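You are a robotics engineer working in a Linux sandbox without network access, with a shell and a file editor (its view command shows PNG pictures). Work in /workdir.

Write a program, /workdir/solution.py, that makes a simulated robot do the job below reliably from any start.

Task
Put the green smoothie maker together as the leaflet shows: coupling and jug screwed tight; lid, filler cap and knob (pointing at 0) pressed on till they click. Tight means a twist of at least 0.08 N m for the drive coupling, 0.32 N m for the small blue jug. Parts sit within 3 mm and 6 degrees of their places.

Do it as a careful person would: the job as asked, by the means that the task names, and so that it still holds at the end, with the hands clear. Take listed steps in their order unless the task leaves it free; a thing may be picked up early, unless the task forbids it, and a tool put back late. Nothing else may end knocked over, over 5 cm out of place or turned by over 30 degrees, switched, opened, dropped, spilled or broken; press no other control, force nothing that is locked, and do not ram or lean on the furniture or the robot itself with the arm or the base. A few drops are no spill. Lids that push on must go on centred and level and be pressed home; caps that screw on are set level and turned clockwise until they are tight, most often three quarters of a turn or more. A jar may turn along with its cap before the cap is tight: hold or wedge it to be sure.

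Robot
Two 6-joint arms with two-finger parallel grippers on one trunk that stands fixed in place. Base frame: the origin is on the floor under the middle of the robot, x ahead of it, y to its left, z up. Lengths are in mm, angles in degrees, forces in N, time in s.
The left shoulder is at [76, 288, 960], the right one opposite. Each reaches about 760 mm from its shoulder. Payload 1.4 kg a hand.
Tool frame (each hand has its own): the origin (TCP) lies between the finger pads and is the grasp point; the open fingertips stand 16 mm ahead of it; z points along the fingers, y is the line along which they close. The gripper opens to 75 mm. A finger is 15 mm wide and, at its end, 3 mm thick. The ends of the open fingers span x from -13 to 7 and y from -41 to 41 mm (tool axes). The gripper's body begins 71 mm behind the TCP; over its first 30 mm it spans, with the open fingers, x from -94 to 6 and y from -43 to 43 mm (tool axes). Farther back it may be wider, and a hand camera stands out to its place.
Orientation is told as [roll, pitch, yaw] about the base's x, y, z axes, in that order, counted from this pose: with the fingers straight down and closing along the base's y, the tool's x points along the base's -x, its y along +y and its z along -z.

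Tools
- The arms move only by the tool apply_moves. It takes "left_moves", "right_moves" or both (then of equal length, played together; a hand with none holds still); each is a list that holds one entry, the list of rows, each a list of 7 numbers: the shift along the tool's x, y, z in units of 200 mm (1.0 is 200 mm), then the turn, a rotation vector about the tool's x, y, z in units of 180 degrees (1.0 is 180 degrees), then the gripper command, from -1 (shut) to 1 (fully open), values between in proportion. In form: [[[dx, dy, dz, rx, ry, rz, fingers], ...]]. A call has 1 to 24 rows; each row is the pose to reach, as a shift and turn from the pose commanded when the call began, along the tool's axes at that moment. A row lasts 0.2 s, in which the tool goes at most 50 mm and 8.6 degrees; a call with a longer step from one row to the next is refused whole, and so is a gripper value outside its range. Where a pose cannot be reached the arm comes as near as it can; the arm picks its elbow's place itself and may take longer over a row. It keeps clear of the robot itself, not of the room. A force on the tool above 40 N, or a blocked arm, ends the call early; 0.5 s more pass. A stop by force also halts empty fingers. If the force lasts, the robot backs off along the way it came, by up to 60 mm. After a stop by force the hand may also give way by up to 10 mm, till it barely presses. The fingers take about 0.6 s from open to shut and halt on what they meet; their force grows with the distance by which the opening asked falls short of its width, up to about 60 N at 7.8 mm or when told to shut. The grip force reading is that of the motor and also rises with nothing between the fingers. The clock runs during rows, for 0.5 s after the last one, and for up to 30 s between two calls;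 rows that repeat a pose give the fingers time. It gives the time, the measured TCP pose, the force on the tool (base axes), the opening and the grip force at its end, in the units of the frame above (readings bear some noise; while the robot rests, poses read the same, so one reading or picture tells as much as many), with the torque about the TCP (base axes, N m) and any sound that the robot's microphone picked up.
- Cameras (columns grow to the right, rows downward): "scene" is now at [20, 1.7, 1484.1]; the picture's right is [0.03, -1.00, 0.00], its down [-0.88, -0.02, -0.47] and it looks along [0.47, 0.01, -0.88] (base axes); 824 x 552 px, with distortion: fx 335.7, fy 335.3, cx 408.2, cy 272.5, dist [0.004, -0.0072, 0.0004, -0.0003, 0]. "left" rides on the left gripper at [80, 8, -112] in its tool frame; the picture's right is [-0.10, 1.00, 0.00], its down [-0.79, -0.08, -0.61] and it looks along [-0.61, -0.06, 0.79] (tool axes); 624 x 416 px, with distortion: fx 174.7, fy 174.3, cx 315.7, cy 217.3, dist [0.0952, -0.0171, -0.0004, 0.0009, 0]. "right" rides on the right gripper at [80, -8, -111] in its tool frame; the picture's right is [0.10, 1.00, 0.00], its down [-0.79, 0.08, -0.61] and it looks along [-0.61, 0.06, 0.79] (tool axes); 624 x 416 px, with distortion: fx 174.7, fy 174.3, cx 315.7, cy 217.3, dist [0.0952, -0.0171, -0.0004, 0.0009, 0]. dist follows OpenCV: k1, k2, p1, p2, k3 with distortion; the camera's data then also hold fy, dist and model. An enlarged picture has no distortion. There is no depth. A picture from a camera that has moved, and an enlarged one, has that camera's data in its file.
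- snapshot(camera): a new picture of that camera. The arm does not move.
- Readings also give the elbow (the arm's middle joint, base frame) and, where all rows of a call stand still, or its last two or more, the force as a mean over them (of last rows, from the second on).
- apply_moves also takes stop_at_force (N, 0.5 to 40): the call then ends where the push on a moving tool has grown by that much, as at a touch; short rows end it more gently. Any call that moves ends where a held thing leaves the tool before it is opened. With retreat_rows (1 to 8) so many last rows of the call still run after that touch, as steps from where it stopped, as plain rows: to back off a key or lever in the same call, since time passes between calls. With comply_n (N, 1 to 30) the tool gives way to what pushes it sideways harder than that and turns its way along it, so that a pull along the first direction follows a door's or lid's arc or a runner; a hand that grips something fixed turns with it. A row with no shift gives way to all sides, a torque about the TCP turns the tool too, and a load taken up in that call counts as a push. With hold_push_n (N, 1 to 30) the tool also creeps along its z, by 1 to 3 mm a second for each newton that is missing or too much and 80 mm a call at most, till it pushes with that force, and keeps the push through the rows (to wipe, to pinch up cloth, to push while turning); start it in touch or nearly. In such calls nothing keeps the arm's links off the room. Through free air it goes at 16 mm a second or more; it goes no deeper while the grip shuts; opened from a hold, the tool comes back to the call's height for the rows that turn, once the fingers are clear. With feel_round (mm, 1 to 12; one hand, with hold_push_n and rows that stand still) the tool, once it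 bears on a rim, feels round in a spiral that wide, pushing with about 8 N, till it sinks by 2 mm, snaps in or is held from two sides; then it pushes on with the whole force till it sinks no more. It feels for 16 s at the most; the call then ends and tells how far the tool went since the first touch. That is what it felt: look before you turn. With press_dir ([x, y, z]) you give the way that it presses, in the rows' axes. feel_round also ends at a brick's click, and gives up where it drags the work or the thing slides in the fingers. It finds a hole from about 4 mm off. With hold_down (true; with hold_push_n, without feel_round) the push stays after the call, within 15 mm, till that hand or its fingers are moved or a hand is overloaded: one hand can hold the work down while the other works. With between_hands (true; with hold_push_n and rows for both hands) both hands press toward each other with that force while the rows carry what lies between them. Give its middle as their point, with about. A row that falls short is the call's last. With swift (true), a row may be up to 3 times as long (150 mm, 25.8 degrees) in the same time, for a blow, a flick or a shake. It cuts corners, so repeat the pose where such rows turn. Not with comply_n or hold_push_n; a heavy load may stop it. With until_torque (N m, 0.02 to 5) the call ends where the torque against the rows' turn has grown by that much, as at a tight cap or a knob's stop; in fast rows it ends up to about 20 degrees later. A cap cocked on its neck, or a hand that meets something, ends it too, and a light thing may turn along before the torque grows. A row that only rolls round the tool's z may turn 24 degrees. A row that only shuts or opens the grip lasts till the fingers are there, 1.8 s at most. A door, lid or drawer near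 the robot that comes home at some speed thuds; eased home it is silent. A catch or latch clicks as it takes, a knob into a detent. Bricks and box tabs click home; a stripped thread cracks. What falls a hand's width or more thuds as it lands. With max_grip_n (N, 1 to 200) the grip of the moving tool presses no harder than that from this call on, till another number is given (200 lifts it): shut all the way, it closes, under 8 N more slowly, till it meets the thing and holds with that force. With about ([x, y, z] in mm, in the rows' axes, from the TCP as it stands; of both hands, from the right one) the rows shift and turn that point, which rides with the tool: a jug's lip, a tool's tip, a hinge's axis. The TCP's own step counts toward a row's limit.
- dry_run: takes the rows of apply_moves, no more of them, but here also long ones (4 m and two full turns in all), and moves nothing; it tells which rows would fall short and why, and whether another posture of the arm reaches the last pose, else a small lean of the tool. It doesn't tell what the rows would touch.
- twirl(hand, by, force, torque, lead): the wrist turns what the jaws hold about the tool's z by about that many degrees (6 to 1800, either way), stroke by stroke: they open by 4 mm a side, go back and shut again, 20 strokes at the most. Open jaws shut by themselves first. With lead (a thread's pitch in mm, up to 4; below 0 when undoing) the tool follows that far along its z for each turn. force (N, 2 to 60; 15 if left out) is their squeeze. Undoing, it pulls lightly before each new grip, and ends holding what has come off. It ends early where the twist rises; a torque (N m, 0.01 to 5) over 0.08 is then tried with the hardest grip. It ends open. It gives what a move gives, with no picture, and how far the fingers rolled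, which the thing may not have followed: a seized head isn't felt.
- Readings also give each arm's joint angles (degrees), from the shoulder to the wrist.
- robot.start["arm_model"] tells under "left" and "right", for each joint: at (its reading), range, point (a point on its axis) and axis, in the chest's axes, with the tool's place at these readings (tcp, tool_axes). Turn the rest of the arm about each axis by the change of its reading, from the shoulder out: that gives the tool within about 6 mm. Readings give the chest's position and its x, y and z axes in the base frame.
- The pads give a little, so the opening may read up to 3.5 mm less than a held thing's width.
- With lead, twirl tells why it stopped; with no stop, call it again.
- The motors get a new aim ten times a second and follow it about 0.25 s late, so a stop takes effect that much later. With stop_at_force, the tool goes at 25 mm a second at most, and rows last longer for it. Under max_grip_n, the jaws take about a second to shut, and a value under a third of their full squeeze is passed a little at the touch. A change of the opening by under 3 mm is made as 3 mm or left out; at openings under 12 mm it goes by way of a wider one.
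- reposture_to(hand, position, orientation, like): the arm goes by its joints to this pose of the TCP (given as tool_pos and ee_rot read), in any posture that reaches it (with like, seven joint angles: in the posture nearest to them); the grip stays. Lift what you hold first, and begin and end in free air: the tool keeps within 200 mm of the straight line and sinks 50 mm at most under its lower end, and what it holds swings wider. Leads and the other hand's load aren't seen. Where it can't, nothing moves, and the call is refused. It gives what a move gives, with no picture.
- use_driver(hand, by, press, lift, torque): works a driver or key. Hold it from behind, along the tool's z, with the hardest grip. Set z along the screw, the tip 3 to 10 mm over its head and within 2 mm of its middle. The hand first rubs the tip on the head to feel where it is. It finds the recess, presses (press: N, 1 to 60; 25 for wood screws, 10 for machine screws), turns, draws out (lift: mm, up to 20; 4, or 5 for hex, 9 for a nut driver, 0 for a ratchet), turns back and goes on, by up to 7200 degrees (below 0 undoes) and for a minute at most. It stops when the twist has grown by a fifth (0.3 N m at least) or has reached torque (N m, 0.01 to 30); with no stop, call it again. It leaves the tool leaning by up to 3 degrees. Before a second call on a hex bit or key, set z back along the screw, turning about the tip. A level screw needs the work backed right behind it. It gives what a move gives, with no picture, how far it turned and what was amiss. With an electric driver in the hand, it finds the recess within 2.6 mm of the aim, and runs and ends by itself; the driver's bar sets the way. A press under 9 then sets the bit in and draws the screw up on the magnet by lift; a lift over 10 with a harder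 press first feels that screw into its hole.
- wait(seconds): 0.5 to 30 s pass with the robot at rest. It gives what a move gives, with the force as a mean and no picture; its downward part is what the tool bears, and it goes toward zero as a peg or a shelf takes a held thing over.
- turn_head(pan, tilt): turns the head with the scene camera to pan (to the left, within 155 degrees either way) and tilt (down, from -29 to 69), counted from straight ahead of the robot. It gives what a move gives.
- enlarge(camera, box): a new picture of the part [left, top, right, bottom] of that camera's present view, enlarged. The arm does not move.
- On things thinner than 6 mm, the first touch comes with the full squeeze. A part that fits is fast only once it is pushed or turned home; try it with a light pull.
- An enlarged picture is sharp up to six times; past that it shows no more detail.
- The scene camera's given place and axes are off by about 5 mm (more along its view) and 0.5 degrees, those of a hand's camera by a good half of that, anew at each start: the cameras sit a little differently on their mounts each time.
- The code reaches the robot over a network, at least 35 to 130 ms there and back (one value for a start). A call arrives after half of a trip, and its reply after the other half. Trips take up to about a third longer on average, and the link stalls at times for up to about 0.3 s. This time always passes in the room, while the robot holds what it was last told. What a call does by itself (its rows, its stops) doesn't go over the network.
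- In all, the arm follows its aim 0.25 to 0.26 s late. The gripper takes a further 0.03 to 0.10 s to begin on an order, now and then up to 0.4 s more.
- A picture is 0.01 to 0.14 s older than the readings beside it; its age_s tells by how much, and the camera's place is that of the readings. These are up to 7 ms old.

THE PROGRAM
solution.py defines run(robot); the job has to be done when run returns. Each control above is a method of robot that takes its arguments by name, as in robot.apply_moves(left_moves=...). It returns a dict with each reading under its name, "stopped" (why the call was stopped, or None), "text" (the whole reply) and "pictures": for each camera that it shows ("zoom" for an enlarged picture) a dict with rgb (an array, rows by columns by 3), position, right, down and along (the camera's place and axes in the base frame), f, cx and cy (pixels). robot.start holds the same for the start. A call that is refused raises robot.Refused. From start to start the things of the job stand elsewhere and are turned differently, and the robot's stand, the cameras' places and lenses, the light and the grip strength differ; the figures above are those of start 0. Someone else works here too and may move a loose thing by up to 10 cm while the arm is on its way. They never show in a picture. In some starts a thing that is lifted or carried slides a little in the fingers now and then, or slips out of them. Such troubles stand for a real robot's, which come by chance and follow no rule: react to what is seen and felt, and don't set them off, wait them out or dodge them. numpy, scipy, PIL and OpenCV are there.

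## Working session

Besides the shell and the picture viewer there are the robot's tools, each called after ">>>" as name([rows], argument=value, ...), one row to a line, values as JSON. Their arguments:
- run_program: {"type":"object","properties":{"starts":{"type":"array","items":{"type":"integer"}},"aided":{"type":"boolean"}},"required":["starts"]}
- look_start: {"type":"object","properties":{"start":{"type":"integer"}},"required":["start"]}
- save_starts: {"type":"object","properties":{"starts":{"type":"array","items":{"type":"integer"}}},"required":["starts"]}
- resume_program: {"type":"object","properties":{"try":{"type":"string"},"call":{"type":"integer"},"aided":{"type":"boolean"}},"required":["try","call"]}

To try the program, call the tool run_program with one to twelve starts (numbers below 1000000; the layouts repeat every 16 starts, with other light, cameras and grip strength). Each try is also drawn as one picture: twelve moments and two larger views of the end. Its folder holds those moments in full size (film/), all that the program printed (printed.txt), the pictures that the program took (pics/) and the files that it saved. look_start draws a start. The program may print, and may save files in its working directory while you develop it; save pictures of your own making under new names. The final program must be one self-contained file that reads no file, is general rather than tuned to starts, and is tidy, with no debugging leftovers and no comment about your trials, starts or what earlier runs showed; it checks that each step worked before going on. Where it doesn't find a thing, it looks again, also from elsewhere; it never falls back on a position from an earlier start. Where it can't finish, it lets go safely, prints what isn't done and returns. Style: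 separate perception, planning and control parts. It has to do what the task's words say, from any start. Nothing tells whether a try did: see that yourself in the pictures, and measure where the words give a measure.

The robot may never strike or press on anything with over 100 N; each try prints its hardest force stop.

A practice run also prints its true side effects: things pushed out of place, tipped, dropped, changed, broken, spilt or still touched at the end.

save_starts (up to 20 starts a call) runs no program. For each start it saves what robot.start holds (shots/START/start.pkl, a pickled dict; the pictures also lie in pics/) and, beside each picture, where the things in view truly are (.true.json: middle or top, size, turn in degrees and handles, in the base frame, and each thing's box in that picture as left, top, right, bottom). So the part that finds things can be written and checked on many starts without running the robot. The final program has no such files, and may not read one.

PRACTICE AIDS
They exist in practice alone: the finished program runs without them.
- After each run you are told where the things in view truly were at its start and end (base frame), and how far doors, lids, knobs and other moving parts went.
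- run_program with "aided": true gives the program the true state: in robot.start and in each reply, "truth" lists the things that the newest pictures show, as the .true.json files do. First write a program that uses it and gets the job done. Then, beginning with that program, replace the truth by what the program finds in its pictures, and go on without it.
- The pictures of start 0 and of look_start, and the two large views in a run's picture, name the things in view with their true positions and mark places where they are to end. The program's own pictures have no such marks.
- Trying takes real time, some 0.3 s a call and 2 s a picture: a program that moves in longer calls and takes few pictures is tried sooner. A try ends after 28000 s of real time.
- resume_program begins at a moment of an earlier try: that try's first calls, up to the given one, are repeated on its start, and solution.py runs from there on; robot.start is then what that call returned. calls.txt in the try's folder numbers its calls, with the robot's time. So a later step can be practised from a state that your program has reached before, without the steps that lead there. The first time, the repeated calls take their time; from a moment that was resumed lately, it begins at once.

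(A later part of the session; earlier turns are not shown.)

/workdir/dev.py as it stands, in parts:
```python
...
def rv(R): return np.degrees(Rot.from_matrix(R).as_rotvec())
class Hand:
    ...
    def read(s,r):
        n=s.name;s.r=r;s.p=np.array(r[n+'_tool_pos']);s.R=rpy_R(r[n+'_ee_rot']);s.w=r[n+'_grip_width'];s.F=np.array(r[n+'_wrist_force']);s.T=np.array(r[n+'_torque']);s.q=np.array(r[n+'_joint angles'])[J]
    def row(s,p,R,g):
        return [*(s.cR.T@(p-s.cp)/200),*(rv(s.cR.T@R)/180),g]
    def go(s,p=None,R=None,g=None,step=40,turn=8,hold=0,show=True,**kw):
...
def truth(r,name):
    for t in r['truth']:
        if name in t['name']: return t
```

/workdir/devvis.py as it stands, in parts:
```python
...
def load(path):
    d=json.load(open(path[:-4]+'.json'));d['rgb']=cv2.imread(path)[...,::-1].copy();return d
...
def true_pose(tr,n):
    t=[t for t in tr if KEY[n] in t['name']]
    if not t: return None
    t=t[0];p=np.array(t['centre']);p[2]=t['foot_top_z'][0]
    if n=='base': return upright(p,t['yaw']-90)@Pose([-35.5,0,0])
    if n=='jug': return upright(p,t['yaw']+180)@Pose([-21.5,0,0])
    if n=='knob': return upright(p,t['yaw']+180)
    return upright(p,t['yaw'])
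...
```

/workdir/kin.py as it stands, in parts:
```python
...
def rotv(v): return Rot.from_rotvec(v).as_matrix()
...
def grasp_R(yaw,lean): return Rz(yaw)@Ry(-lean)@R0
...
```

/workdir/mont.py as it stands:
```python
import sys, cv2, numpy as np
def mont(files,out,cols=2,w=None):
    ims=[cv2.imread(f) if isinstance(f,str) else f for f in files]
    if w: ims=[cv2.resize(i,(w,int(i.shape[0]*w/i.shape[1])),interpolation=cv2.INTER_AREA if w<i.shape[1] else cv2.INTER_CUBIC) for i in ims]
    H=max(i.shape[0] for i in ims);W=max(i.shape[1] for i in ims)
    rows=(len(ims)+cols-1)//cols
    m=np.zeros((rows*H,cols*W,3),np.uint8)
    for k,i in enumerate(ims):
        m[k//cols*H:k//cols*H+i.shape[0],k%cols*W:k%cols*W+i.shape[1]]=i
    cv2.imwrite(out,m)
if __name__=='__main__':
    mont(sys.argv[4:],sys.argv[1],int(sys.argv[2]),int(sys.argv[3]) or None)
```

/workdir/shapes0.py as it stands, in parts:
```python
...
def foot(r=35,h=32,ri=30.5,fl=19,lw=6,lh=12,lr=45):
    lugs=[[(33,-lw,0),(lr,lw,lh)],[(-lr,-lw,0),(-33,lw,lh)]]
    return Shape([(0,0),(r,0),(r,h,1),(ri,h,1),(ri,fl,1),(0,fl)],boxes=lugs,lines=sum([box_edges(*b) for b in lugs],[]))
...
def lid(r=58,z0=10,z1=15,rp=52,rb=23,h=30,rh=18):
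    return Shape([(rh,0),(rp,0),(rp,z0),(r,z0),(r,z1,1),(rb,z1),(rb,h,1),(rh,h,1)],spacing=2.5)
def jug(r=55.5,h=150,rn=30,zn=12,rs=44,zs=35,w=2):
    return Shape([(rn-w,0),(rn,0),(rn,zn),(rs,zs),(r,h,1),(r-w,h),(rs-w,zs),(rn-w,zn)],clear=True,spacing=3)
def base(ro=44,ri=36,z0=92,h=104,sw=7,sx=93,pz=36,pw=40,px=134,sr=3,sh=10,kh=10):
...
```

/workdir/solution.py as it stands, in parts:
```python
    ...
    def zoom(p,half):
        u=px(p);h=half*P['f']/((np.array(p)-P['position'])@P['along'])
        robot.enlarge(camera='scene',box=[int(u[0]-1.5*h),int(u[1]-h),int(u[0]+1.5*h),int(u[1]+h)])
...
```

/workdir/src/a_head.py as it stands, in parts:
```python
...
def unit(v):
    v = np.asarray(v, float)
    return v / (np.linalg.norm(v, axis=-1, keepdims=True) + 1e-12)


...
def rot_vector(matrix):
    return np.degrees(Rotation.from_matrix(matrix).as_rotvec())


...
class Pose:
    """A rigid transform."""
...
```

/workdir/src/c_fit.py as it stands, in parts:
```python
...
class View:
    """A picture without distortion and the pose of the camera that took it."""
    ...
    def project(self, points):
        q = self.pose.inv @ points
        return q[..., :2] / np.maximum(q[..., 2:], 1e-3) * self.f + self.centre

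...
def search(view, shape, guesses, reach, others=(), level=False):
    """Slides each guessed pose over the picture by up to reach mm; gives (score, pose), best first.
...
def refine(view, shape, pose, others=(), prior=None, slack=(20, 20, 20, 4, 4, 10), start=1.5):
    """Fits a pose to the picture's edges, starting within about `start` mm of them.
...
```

View /workdir/pics/a.png

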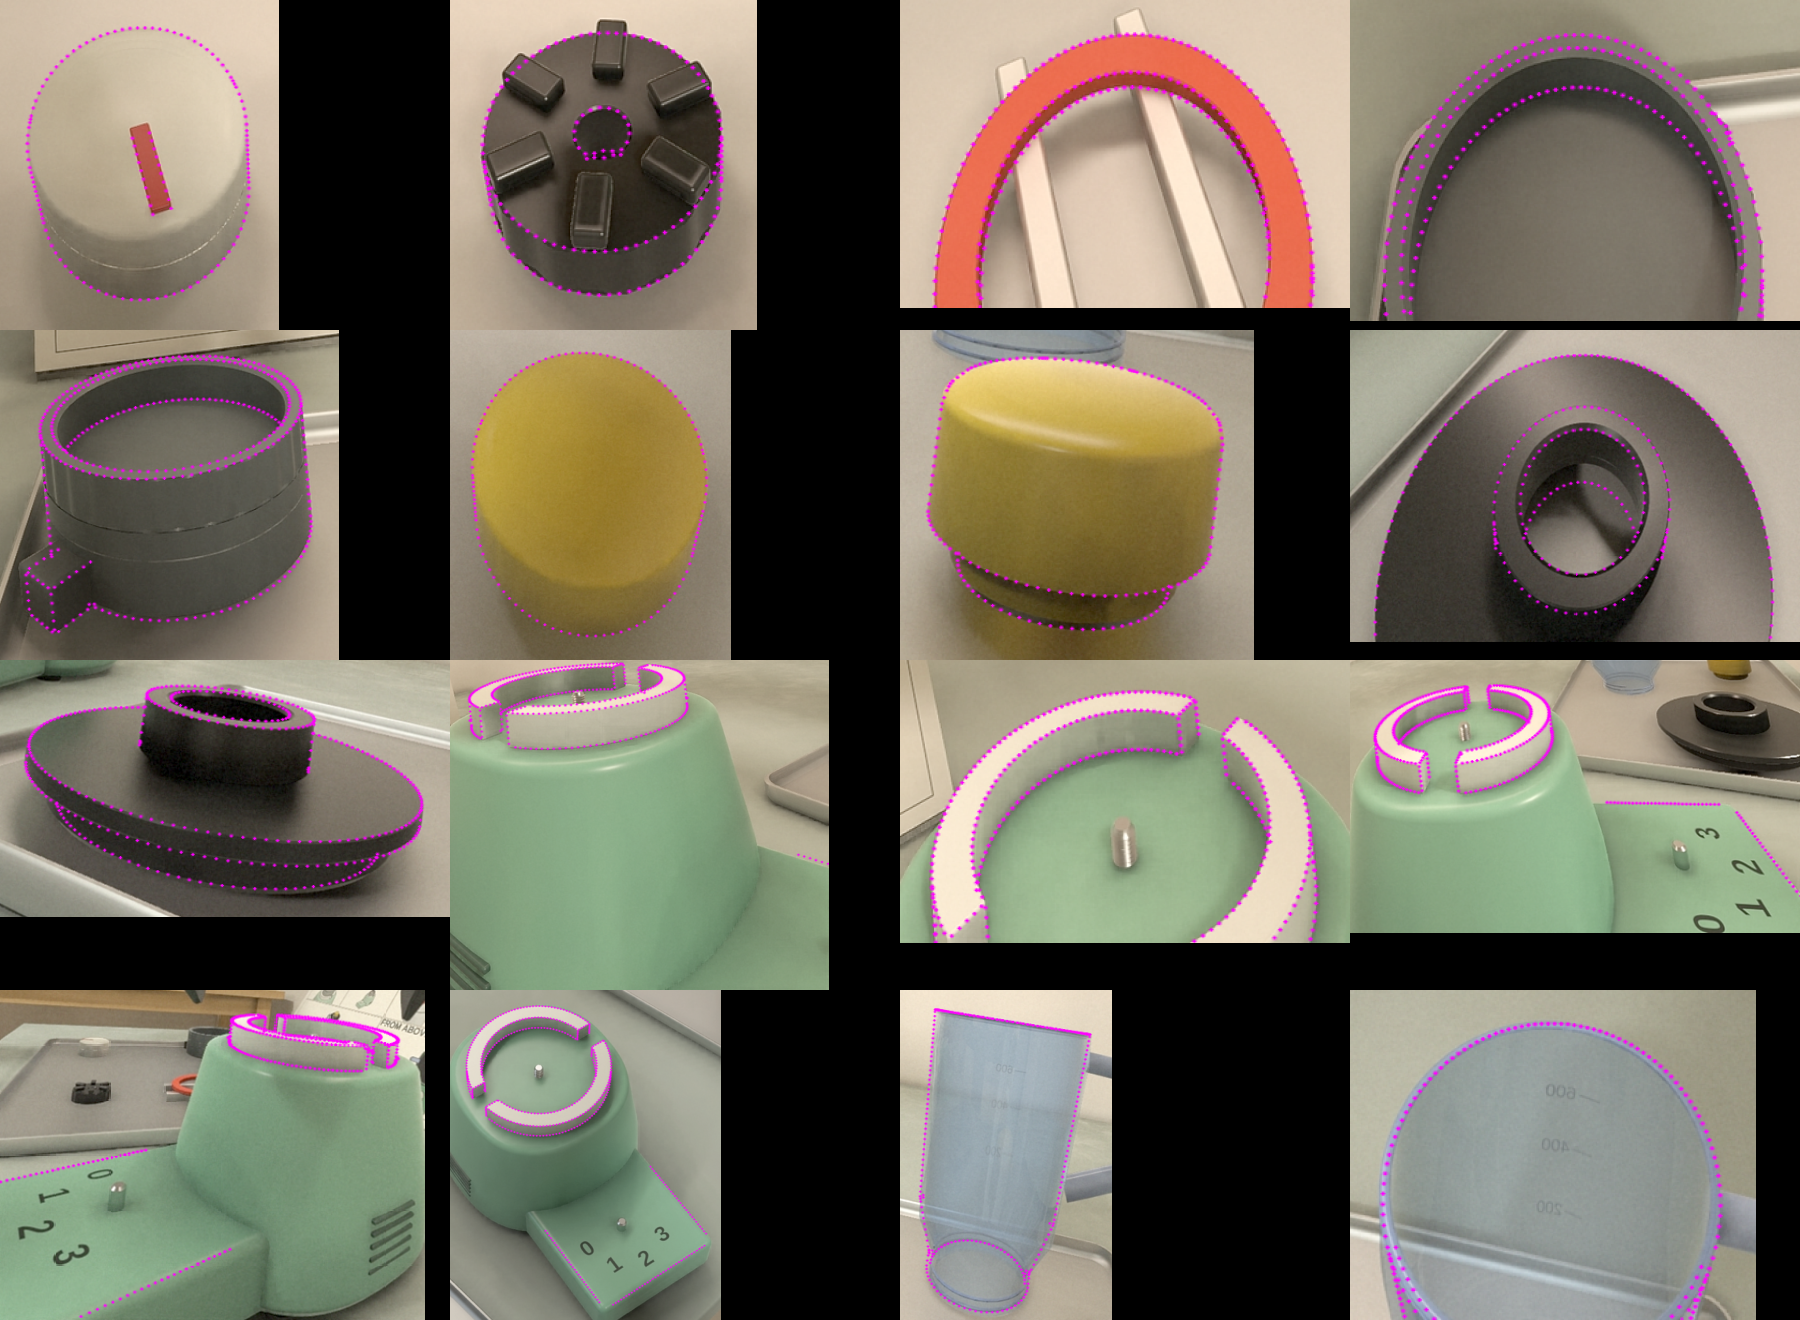

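```bash
cd /workdir; cat >> devvis.py <<'E'
def rectify(v,pose,o,ex,ey,ur,vr,s=8,grid=10,gamma=.7):
    u=np.arange(ur[0],ur[1],1/s);w=np.arange(vr[1],vr[0],-1/s)
    P=np.array(o)+u[None,:,None]*np.array(ex)+w[:,None,None]*np.array(ey)
    px=v.project(pose@P).astype(np.float32);im=cv2.remap(v.rgb[...,::-1].copy(),px,None,cv2.INTER_CUBIC)
    im=((im/255.)**gamma*255).astype(np.uint8)
    if grid:
        ov=im.copy()
        for a in range(int(np.ceil(ur[0]/grid))*grid,ur[1],grid):
            x=int((a-ur[0])*s);cv2.line(ov,(x,0),(x,9999),(255,0,0),1);cv2.putText(im,str(a),(x+1,12),0,.35,(0,0,255),1)
        for a in range(int(np.ceil(vr[0]/grid))*grid,vr[1],grid):
            y=int((vr[1]-a)*s);cv2.line(ov,(0,y),(9999,y),(255,0,0),1);cv2.putText(im,str(a),(0,y-1),0,.35,(0,0,255),1)
        im=cv2.addWeighted(im,.75,ov,.25,0)
    return im
E
cat > t3.py <<'E'
exec(open('devvis.py').read())
res=pickle.load(open('res1.pkl','rb'))
sh=base(ro=45,ri=36,z0=93,sw=7.75,pz=34.5,pw=41.5,px=133.5);sh.lines=[l for l in sh.lines if l[0][2]>50]
D=[]
for fn,m,p,R in res:
    if m=='base':
        v=View(load(fn));D.append((v,refine(v,sh,Pose(p,R)).pose))
for run in ('006_start16','006_start20','006_start18','006_start25'):
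    tr=pickle.load(open(f'runs/{run}/truth.pkl','rb'));g=true_pose(tr,'base')
    v=View(load(sorted(glob.glob(f'runs/{run}/pics/*zoom.png'))[4]));p=search(v,sh,[g],25,level=True)[0][1]
    f=refine(v,sh,p,slack=(10,10,3,.4,.4,2));D.append((v,f.pose));print(f.pose.p-g.p,f.pose.yaw-g.yaw)
pickle.dump([(v.rgb,v.f,v.centre,v.pose.p,v.pose.R,p.p,p.R) for v,p in D],open('baseviews.pkl','wb'))
ims=[rectify(v,p,[0,0,36],[0,1,0],[-1,0,0],(-48,48),(-142,-62),s=6) for v,p in [D[i] for i in (3,4,5,7)]]
mont(ims,'pics/a.png',2)
fn,m,p,R=[r for r in res if r[1]=='jug'][0];v=View(load(fn));P=refine(v,jug(r=54,rn=30,zn=10,rs=43,zs=36),Pose(p,R),start=3,slack=(20,20,20,2,2,1)).pose
print(P.p,rot_vector(P.R),P.inv@v.pose.p)
im=rectify(v,P,[0,0,0],[1,0,0],[0,0,1],(-65,110),(-15,160),s=5.4)
a=cv2.imread('pics/a.png');cv2.imwrite('pics/a.png',np.hstack([a[:945],im[:945,:945]]))
E
python3 t3.py
```

```text
[ 4.95 -0.09 -5.38] 0.3173592914757535
[ 1.31  7.54 -2.19] 0.7396816411160216
[-8.86  6.33 -1.13] 0.1582533165926847
[-2.89 -6.14  0.45] 0.33035312115807347
[ 521.74 -352.51  750.68] [ 3.08 -2.34  0.02] [-267.44    4.39  149.93]
```

View /workdir/pics/a.png

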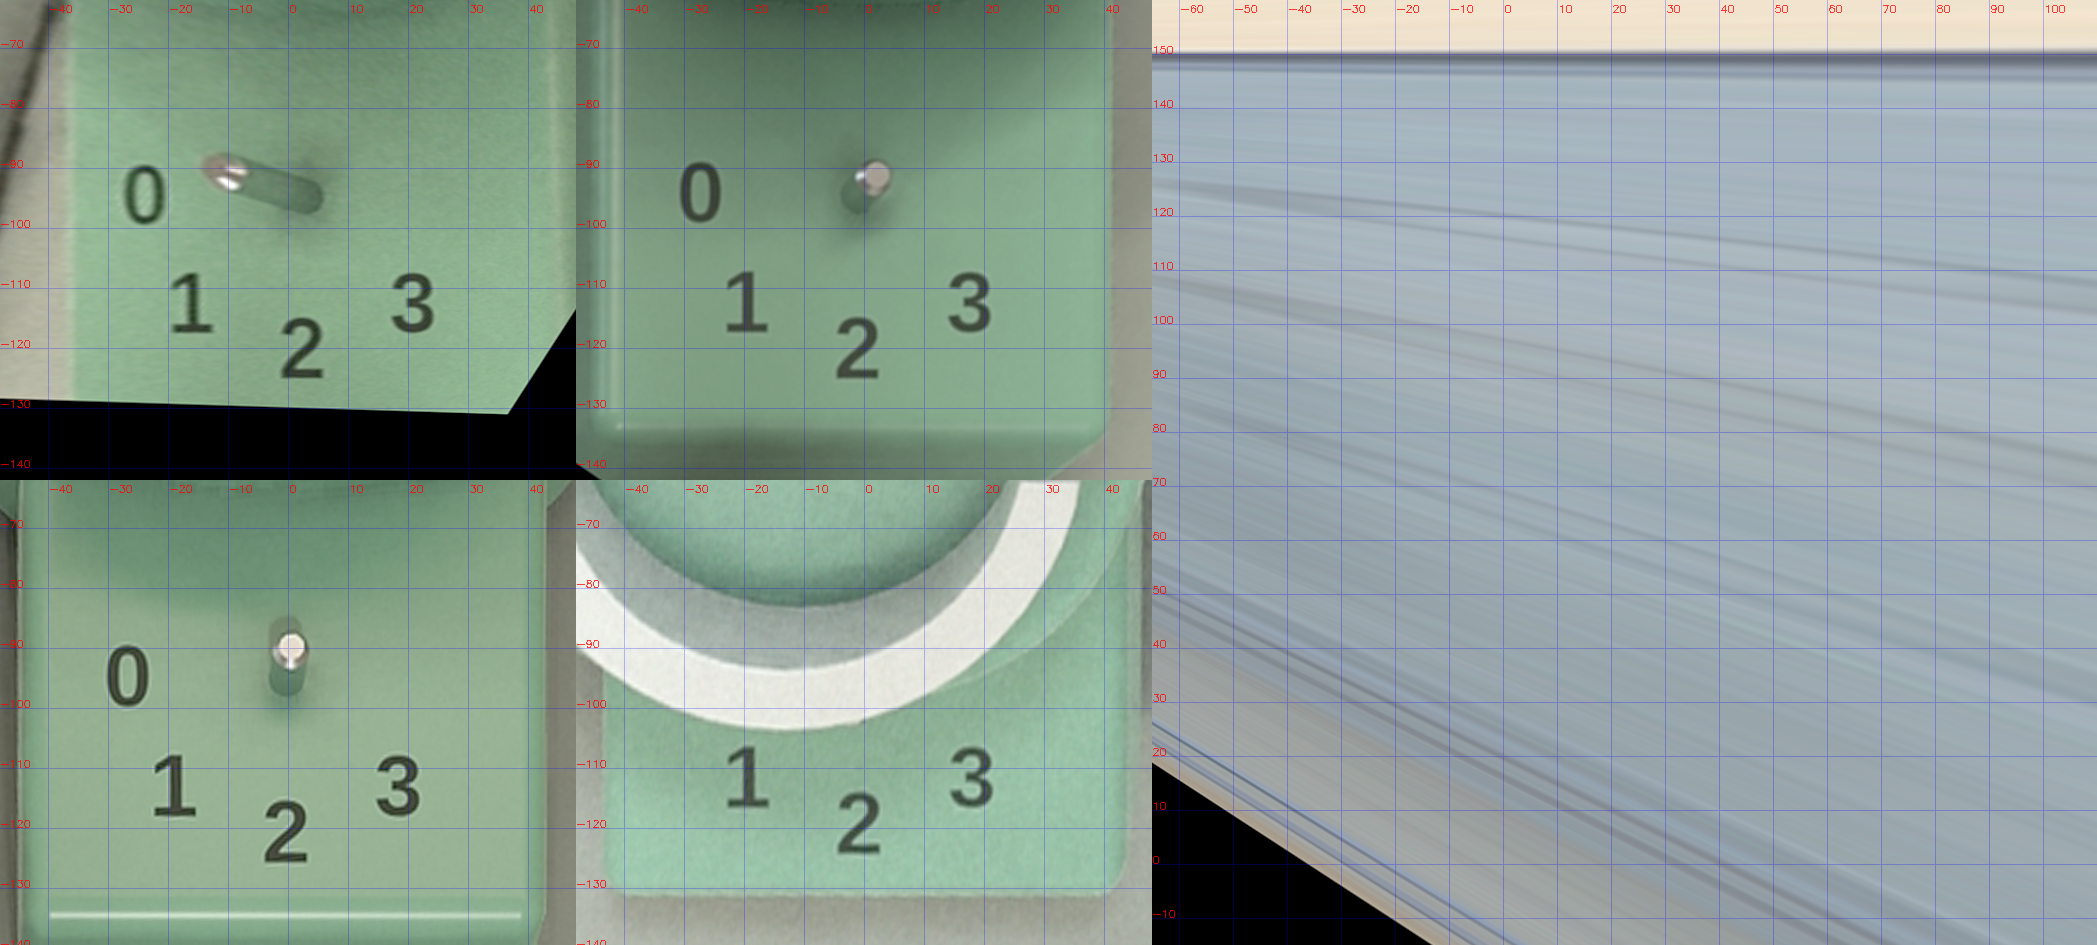

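```bash
cd /workdir; cat > t3.py <<'E'
exec(open('devvis.py').read())
res=pickle.load(open('res1.pkl','rb'))
fn,m,p,R=[r for r in res if r[1]=='jug'][0];v=View(load(fn));P=refine(v,jug(r=54,rn=30,zn=10,rs=43,zs=36),Pose(p,R),start=3,slack=(20,20,20,2,2,1)).pose
im=rectify(v,P,[0,0,0],[0,-1,0],[0,0,1],(-65,110),(-25,160),s=5)
fn,m,p,R=[r for r in res if r[1]=='lid'][1];v=View(load(fn));P=refine(v,lid(rp=48,rb=26),Pose(p,R),start=2,slack=(20,20,20,2,2,1)).pose
e=P.inv@v.pose.p;ex=np.cross(unit(e*[1,1,0]),-UP);print(e)
im2=rectify(v,P,[0,0,0],ex,[0,0,1],(-65,65),(-15,45),s=6,gamma=.45)
fn,m,p,R=[r for r in res if r[1]=='lid'][0];v=View(load(fn));P=refine(v,lid(rp=48,rb=26),Pose(p,R),start=2,slack=(20,20,20,2,2,1)).pose
im3=rectify(v,P,[0,0,30],[1,0,0],[0,1,0],(-32,33),(-32,32),s=6,gamma=.45)
fn,m,p,R=[r for r in res if r[1]=='foot'][1];v=View(load(fn));P=refine(v,foot(),Pose(p,R),start=2,slack=(20,20,20,2,2,1)).pose
im4=rectify(v,P,[0,0,32],[1,0,0],[0,1,0],(-39,39),(-39,39),s=5,gamma=.6)
c=np.zeros((925,875+780,3),np.uint8);c[:,:875]=im;c[:360,875:]=im2;c[360:744,875:1265]=im3;c[360:750,1265:]=im4
cv2.imwrite('pics/a.png',c)
E
python3 t3.py
cat > solution.py <<'E'
import sys; sys.path.insert(0,'/workdir')
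from dev import *
def run(robot):
    L=Hand(robot,'left')
    def e(p,R): return L.p-p, rv(L.R@R.T)
    rng=np.random.default_rng(0)
    for p,R in (([500,20,900],grasp_R(-30,35)),([450,200,820],grasp_R(0,25))):
        p=np.array(p,float)
        L.go(p,R,show=False);print('arrive',*e(p,R))
        for k in range(5):
            a,b=e(p,R);L.go(L.cp-a*.8,rotv(np.radians(-b*.8))@L.cR,show=False);print(' iter',*e(p,R),'cmd',L.cp-p,L.F)
        print(' steps')
        for d in ([2,0,0],[2,0,0],[-2,0,0],[-2,0,0],[-2,0,0],[0,2,0],[0,2,0],[0,-2,0],[0,-2,0],[0,0,-2],[0,0,-2],[0,0,-2],[0,0,2],[0,0,2],[0,0,2]):
            o=L.p.copy();oR=L.R;L.go(L.cp+d,show=False);print('  ',d,L.p-o,rv(L.R@oR.T),L.p-L.cp,L.F)
        for k in range(3):
            L.go(p+rng.normal(size=3)*20,R,show=False);L.go(p,R,show=False);print(' plain',*e(p,R),L.F)
            rows=[]
            for i in range(10):
                a=6*(1-i/10)*(-1)**i;rows.append(L.row(p+a*np.array([1,1,.3]),rotv(np.radians(a/5*np.array([1,1,1])))@R,1))
            rows.append(L.row(p,R,1));L.read(robot.apply_moves(left_moves=[rows]));print(' dither',*e(p,R),L.F)
        L.read(robot.wait(seconds=3));print(' wait',*e(p,R),L.F)
E
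```

```text
[-180.87  -64.99   67.69]
```

>>> run_program(starts=[12])

```text
start 12: the program ran to its end; ended at 72 s after 62 calls; force stops 0; side effects: none; picture: runs/007_start12/film.png
truly, at the start (base frame, mm): green motor base middle [524.0, 15.0, 792.0], turned -92.0 degrees; jug foot middle [542.0, 353.0, 760.0], turned -120.0 degrees; sealing ring middle [525.0, 216.0, 754.0], turned -83.0 degrees; speed knob middle [421.0, 276.0, 753.0], turned 172.0 degrees; drive coupling middle [431.0, 204.0, 750.0], turned -83.0 degrees; small blue jug middle [561.0, -284.0, 819.0], turned 98.0 degrees; small black lid middle [453.0, -163.0, 759.0], turned -82.0 degrees; yellow filler cap middle [451.0, -328.0, 758.0], turned -82.0 degrees; baking tray middle [509.0, -234.0, 746.0], turned -82.0 degrees; baking tray middle [478.0, 270.0, 746.0], turned -83.0 degrees
truly, at the end (base frame, mm): green motor base middle [524.0, 15.0, 792.0], turned -92.0 degrees; jug foot middle [542.0, 353.0, 760.0], turned -120.0 degrees; sealing ring middle [525.0, 216.0, 754.0], turned -83.0 degrees; speed knob middle [421.0, 276.0, 753.0], turned 172.0 degrees; drive coupling middle [431.0, 204.0, 750.0], turned -83.0 degrees; small blue jug middle [561.0, -284.0, 819.0], turned 98.0 degrees; small black lid middle [453.0, -163.0, 759.0], turned -82.0 degrees; yellow filler cap middle [451.0, -328.0, 758.0], turned -82.0 degrees; baking tray middle [478.0, 270.0, 746.0], turned -83.0 degrees; leaflet middle [782.0, 263.0, 873.0], turned -79.0 degrees; baking tray middle [509.0, -234.0, 746.0], turned -82.0 degrees
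1]
 dither [-2.7  1.3 -6.3] [0.35 0.61 0.1 ] [-2.9  1.3 -1. ]
 plain [-2.  -2.  -3.9] [ 0.21  0.69 -0.11] [ 2.2 -2.2 -0.2]
 dither [-1.6 -0.4 -1.3] [0.08 0.3  0.14] [ 0.3 -0.8 -0.1]
 plain [ -1.8   0.2 -10.6] [ 0.72  1.08 -0.24] [ 2.  -0.8 -0.7]
 dither [-1.8  0.  -4.8] [ 0.44  0.44 -0.09] [ 0.8 -0.4 -0.3]
 wait [-1.8  0.  -4.6] [ 0.44  0.44 -0.09] [ 0.6 -0.4 -0.7]
arrive [-3.9 -3.9 -4.7] [ 0.37  1.   -1.03]
 iter [-0.5  0.2 -1.9] [-0.09  0.2  -0.04] cmd [3.12 3.12 3.76] [ 1.5 -0.2 -0.5]
 iter [-0.4  0.7 -2.1] [0.09 0.2  0.24] cmd [3.52 2.96 5.28] [ 0.2 -0.4  0.1]
 iter [1.6 0.5 0.9] [-0.09 -0.4   0.26] cmd [3.84 2.4  6.96] [ 0.6  0.1 -0.3]
 iter [1.3 0.4 0.6] [-0.09 -0.4   0.16] cmd [2.56 2.   6.24] [ 1.   0.2 -0.1]
 iter [-0.7  0.9  0. ] [0.09 0.1  0.24] cmd [1.52 1.68 5.76] [-0.1 -0.4 -0.2]
 steps
   [2, 0, 0] [0.3 0.1 0.2] [0. 0. 0.] [-3.92 -0.68 -5.56] [-1.4  0.1 -1.3]
   [2, 0, 0] [ 3.7 -0.8  2.9] [-0.18 -0.4   0.02] [-2.22 -1.48 -2.66] [-0.4 -0.1 -0.1]
   [-2, 0, 0] [-0.6 -0.6 -0.3] [-0.  -0.  -0.1] [-0.82 -2.08 -2.96] [-0.3 -0.6  0. ]
   [-2, 0, 0] [0.3 0.5 0.2] [ 0.  -0.1  0.1] [ 1.48 -1.58 -2.76] [ 0.2 -0.3 -0.2]
   [-2, 0, 0] [-2.3  0.1 -1.3] [ 0.09  0.4  -0.06] [ 1.18 -1.48 -4.06] [ 1.2 -0.1 -0.8]
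   [0, 2, 0] [-1.4  1.  -1.2] [0.09 0.2  0.04] [-0.22 -2.48 -5.26] [ 2.1 -1.5 -0.2]
   [0, 2, 0] [-1.1  1.8 -0.4] [-0.   0.1 -0. ] [-1.32 -2.68 -5.66] [ 1.6 -0.9 -0.6]
   [0, -2, 0] [-0.1 -0.4 -0.1] [0.09 0.   0.04] [-1.42 -1.08 -5.76] [ 0.3  0.1 -0.1]
   [0, -2, 0] [ 0.  -0.9  0.7] [-0.09 -0.1  -0.14] [-1.42  0.02 -5.06] [ 1.2 -0.7 -0.6]
   [0, 0, -2] [ 0.   0.2 -0.2] [-0.   0.   0.1] [-1.42  0.22 -3.26] [ 0.6  0.1 -0.4]
   [0, 0, -2] [ 0.8 -0.7  0. ] [ 0.  -0.2 -0. ] [-0.62 -0.48 -1.26] [0.8 0.5 0. ]
   [0, 0, -2] [ 0.8  0.  -0.2] [-0.09 -0.2  -0.04] [ 0.18 -0.48  0.54] [ 1.5  0.1 -0.1]
   [0, 0, 2] [-0.1 -0.2  0.3] [0. 0. 0.] [ 0.08 -0.68 -1.16] [ 0.4 -0.3 -0.5]
   [0, 0, 2] [-0.2  0.5  0. ] [-0.   0.1  0. ] [-0.12 -0.18 -3.16] [ 0.2 -0.6 -0.6]
   [0, 0, 2] [-1.2 -0.3  0. ] [ 0.09  0.2  -0.06] [-1.32 -0.48 -5.16] [ 2.1 -1.1  0.3]
 plain [-1.7 -2.4  3.7] [-0.18 -0.7   0.11] [-1.5  0.7  0.6]
 dither [ 1.2 -1.  -0.1] [-0.09 -0.3   0.06] [-0.2 -0.2 -0.5]
 plain [-0.7 -3.2  3.6] [-0.18 -0.7   0.01] [-2.5  1.2  0.4]
 dither [-3.6 -0.8 -4.3] [ 0.18  0.8  -0.02] [-0.1 -0.2 -0.8]
 plain [-3.4 -1.8 -1.5] [ 0.18  0.3  -0.02] [0.  0.8 0.4]
 dither [-1.7  0.7 -1.7] [ 0.09  0.3  -0.06] [-0.5 -0.4 -0.5]
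 wait [-1.5  0.7 -1.5] [ 0.09  0.2  -0.06] [-0.7  0.2 -0.2]
```

```bash
cd /workdir; head -n 36 $(ls -d runs/*start12 | tail -1)/printed.txt
```

```text
arrive [-1.1  1.6  1.4] [-0.14  0.08 -0.01]
 iter [ 0.2 -0.1 -0.3] [-0.14  0.08 -0.11] cmd [ 0.88 -1.28 -1.12] [-1.5  1.3 -0.2]
 iter [0.4 0.  0.2] [-0.14  0.08 -0.11] cmd [ 0.72 -1.2  -0.88] [-1.1  1.5 -0.5]
 iter [ 0.3 -0.1  0.1] [-0.14  0.08 -0.11] cmd [ 0.4  -1.2  -1.04] [-0.6  0.7  0.3]
 iter [ 1.1 -0.1  0.9] [ 0.18 -0.34  0.13] cmd [ 0.16 -1.12 -1.12] [0.9 0.1 0.3]
 iter [ 0.9 -0.3 -0.2] [ 0.11 -0.3   0.17] cmd [-0.72 -1.04 -1.84] [-1.1  0.6  0.9]
 steps
   [2, 0, 0] [ 0.2  0.3 -0.1] [0. 0. 0.] [-0.18  1.04  1.54] [-1.9  1.5 -0.5]
   [2, 0, 0] [ 1.7 -1.   0.5] [-0.05 -0.09 -0.  ] [-0.48  0.04  2.04] [-1.   1.2  0.2]
   [-2, 0, 0] [0.2 0.4 0.5] [-0.05 -0.09  0.  ] [1.72 0.44 2.54] [ 1.1 -0.4  0.7]
   [-2, 0, 0] [-1.  -0.6 -1.3] [ 0.1   0.17 -0.1 ] [ 2.72 -0.16  1.24] [1.1 0.7 0.8]
   [-2, 0, 0] [-3.3  1.3 -3.7] [0.35 0.61 0.  ] [ 1.42  1.14 -2.46] [ 1.5 -1.7  0.5]
   [0, 2, 0] [-0.7  1.4 -1.4] [0.17 0.13 0.06] [ 0.72  0.54 -3.86] [ 1.  -0.8  0. ]
   [0, 2, 0] [ 0.2  0.6 -0.1] [-0.02  0.13  0.04] [ 0.92 -0.86 -3.96] [ 1.5 -1.1  1. ]
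   [0, -2, 0] [-0.8 -0.6 -1.2] [ 0.12  0.05 -0.04] [ 0.12  0.54 -5.16] [-0.1 -0.1 -0.1]
   [0, -2, 0] [-0.2 -0.3  0. ] [0. 0. 0.] [-0.08  2.24 -5.16] [0.  0.2 0.1]
   [0, 0, -2] [ 0.2 -0.2  0.2] [-0.12 -0.05 -0.06] [ 0.12  2.04 -2.96] [ 1.6 -0.4  0.3]
   [0, 0, -2] [ 0.  -0.1 -1.1] [-0.1  -0.17 -0.  ] [ 0.12  1.94 -2.06] [ 2.1 -0.6  0.2]
   [0, 0, -2] [ 0.2 -0.8 -0.1] [-0.05 -0.09  0.  ] [ 0.32  1.14 -0.16] [ 2.  -0.5 -0.3]
   [0, 0, 2] [0.  0.1 0.2] [0. 0. 0.] [ 0.32  1.24 -1.96] [ 0.1  0.  -0.7]
   [0, 0, 2] [0.  0.  0.2] [0. 0. 0.] [ 0.32  1.24 -3.76] [-0.4 -1.2 -0.3]
   [0, 0, 2] [-0.1 -0.2  0.4] [0. 0. 0.] [ 0.22  1.04 -5.36] [ 0.8 -1.3 -0.7]
 plain [ 0.8 -0.6  0.3] [ 0.26 -0.04  0.17] [ 0.9 -1.4  1.1]
 dither [-2.7  1.3 -6.3] [0.35 0.61 0.1 ] [-2.9  1.3 -1. ]
 plain [-2.  -2.  -3.9] [ 0.21  0.69 -0.11] [ 2.2 -2.2 -0.2]
 dither [-1.6 -0.4 -1.3] [0.08 0.3  0.14] [ 0.3 -0.8 -0.1]
 plain [ -1.8   0.2 -10.6] [ 0.72  1.08 -0.24] [ 2.  -0.8 -0.7]
 dither [-1.8  0.  -4.8] [ 0.44  0.44 -0.09] [ 0.8 -0.4 -0.3]
 wait [-1.8  0.  -4.6] [ 0.44  0.44 -0.09] [ 0.6 -0.4 -0.7]
arrive [-3.9 -3.9 -4.7] [ 0.37  1.   -1.03]
 iter [-0.5  0.2 -1.9] [-0.09  0.2  -0.04] cmd [3.12 3.12 3.76] [ 1.5 -0.2 -0.5]
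 iter [-0.4  0.7 -2.1] [0.09 0.2  0.24] cmd [3.52 2.96 5.28] [ 0.2 -0.4  0.1]
 iter [1.6 0.5 0.9] [-0.09 -0.4   0.26] cmd [3.84 2.4  6.96] [ 0.6  0.1 -0.3]
 iter [1.3 0.4 0.6] [-0.09 -0.4   0.16] cmd [2.56 2.   6.24] [ 1.   0.2 -0.1]
 iter [-0.7  0.9  0. ] [0.09 0.1  0.24] cmd [1.52 1.68 5.76] [-0.1 -0.4 -0.2]
 steps
```

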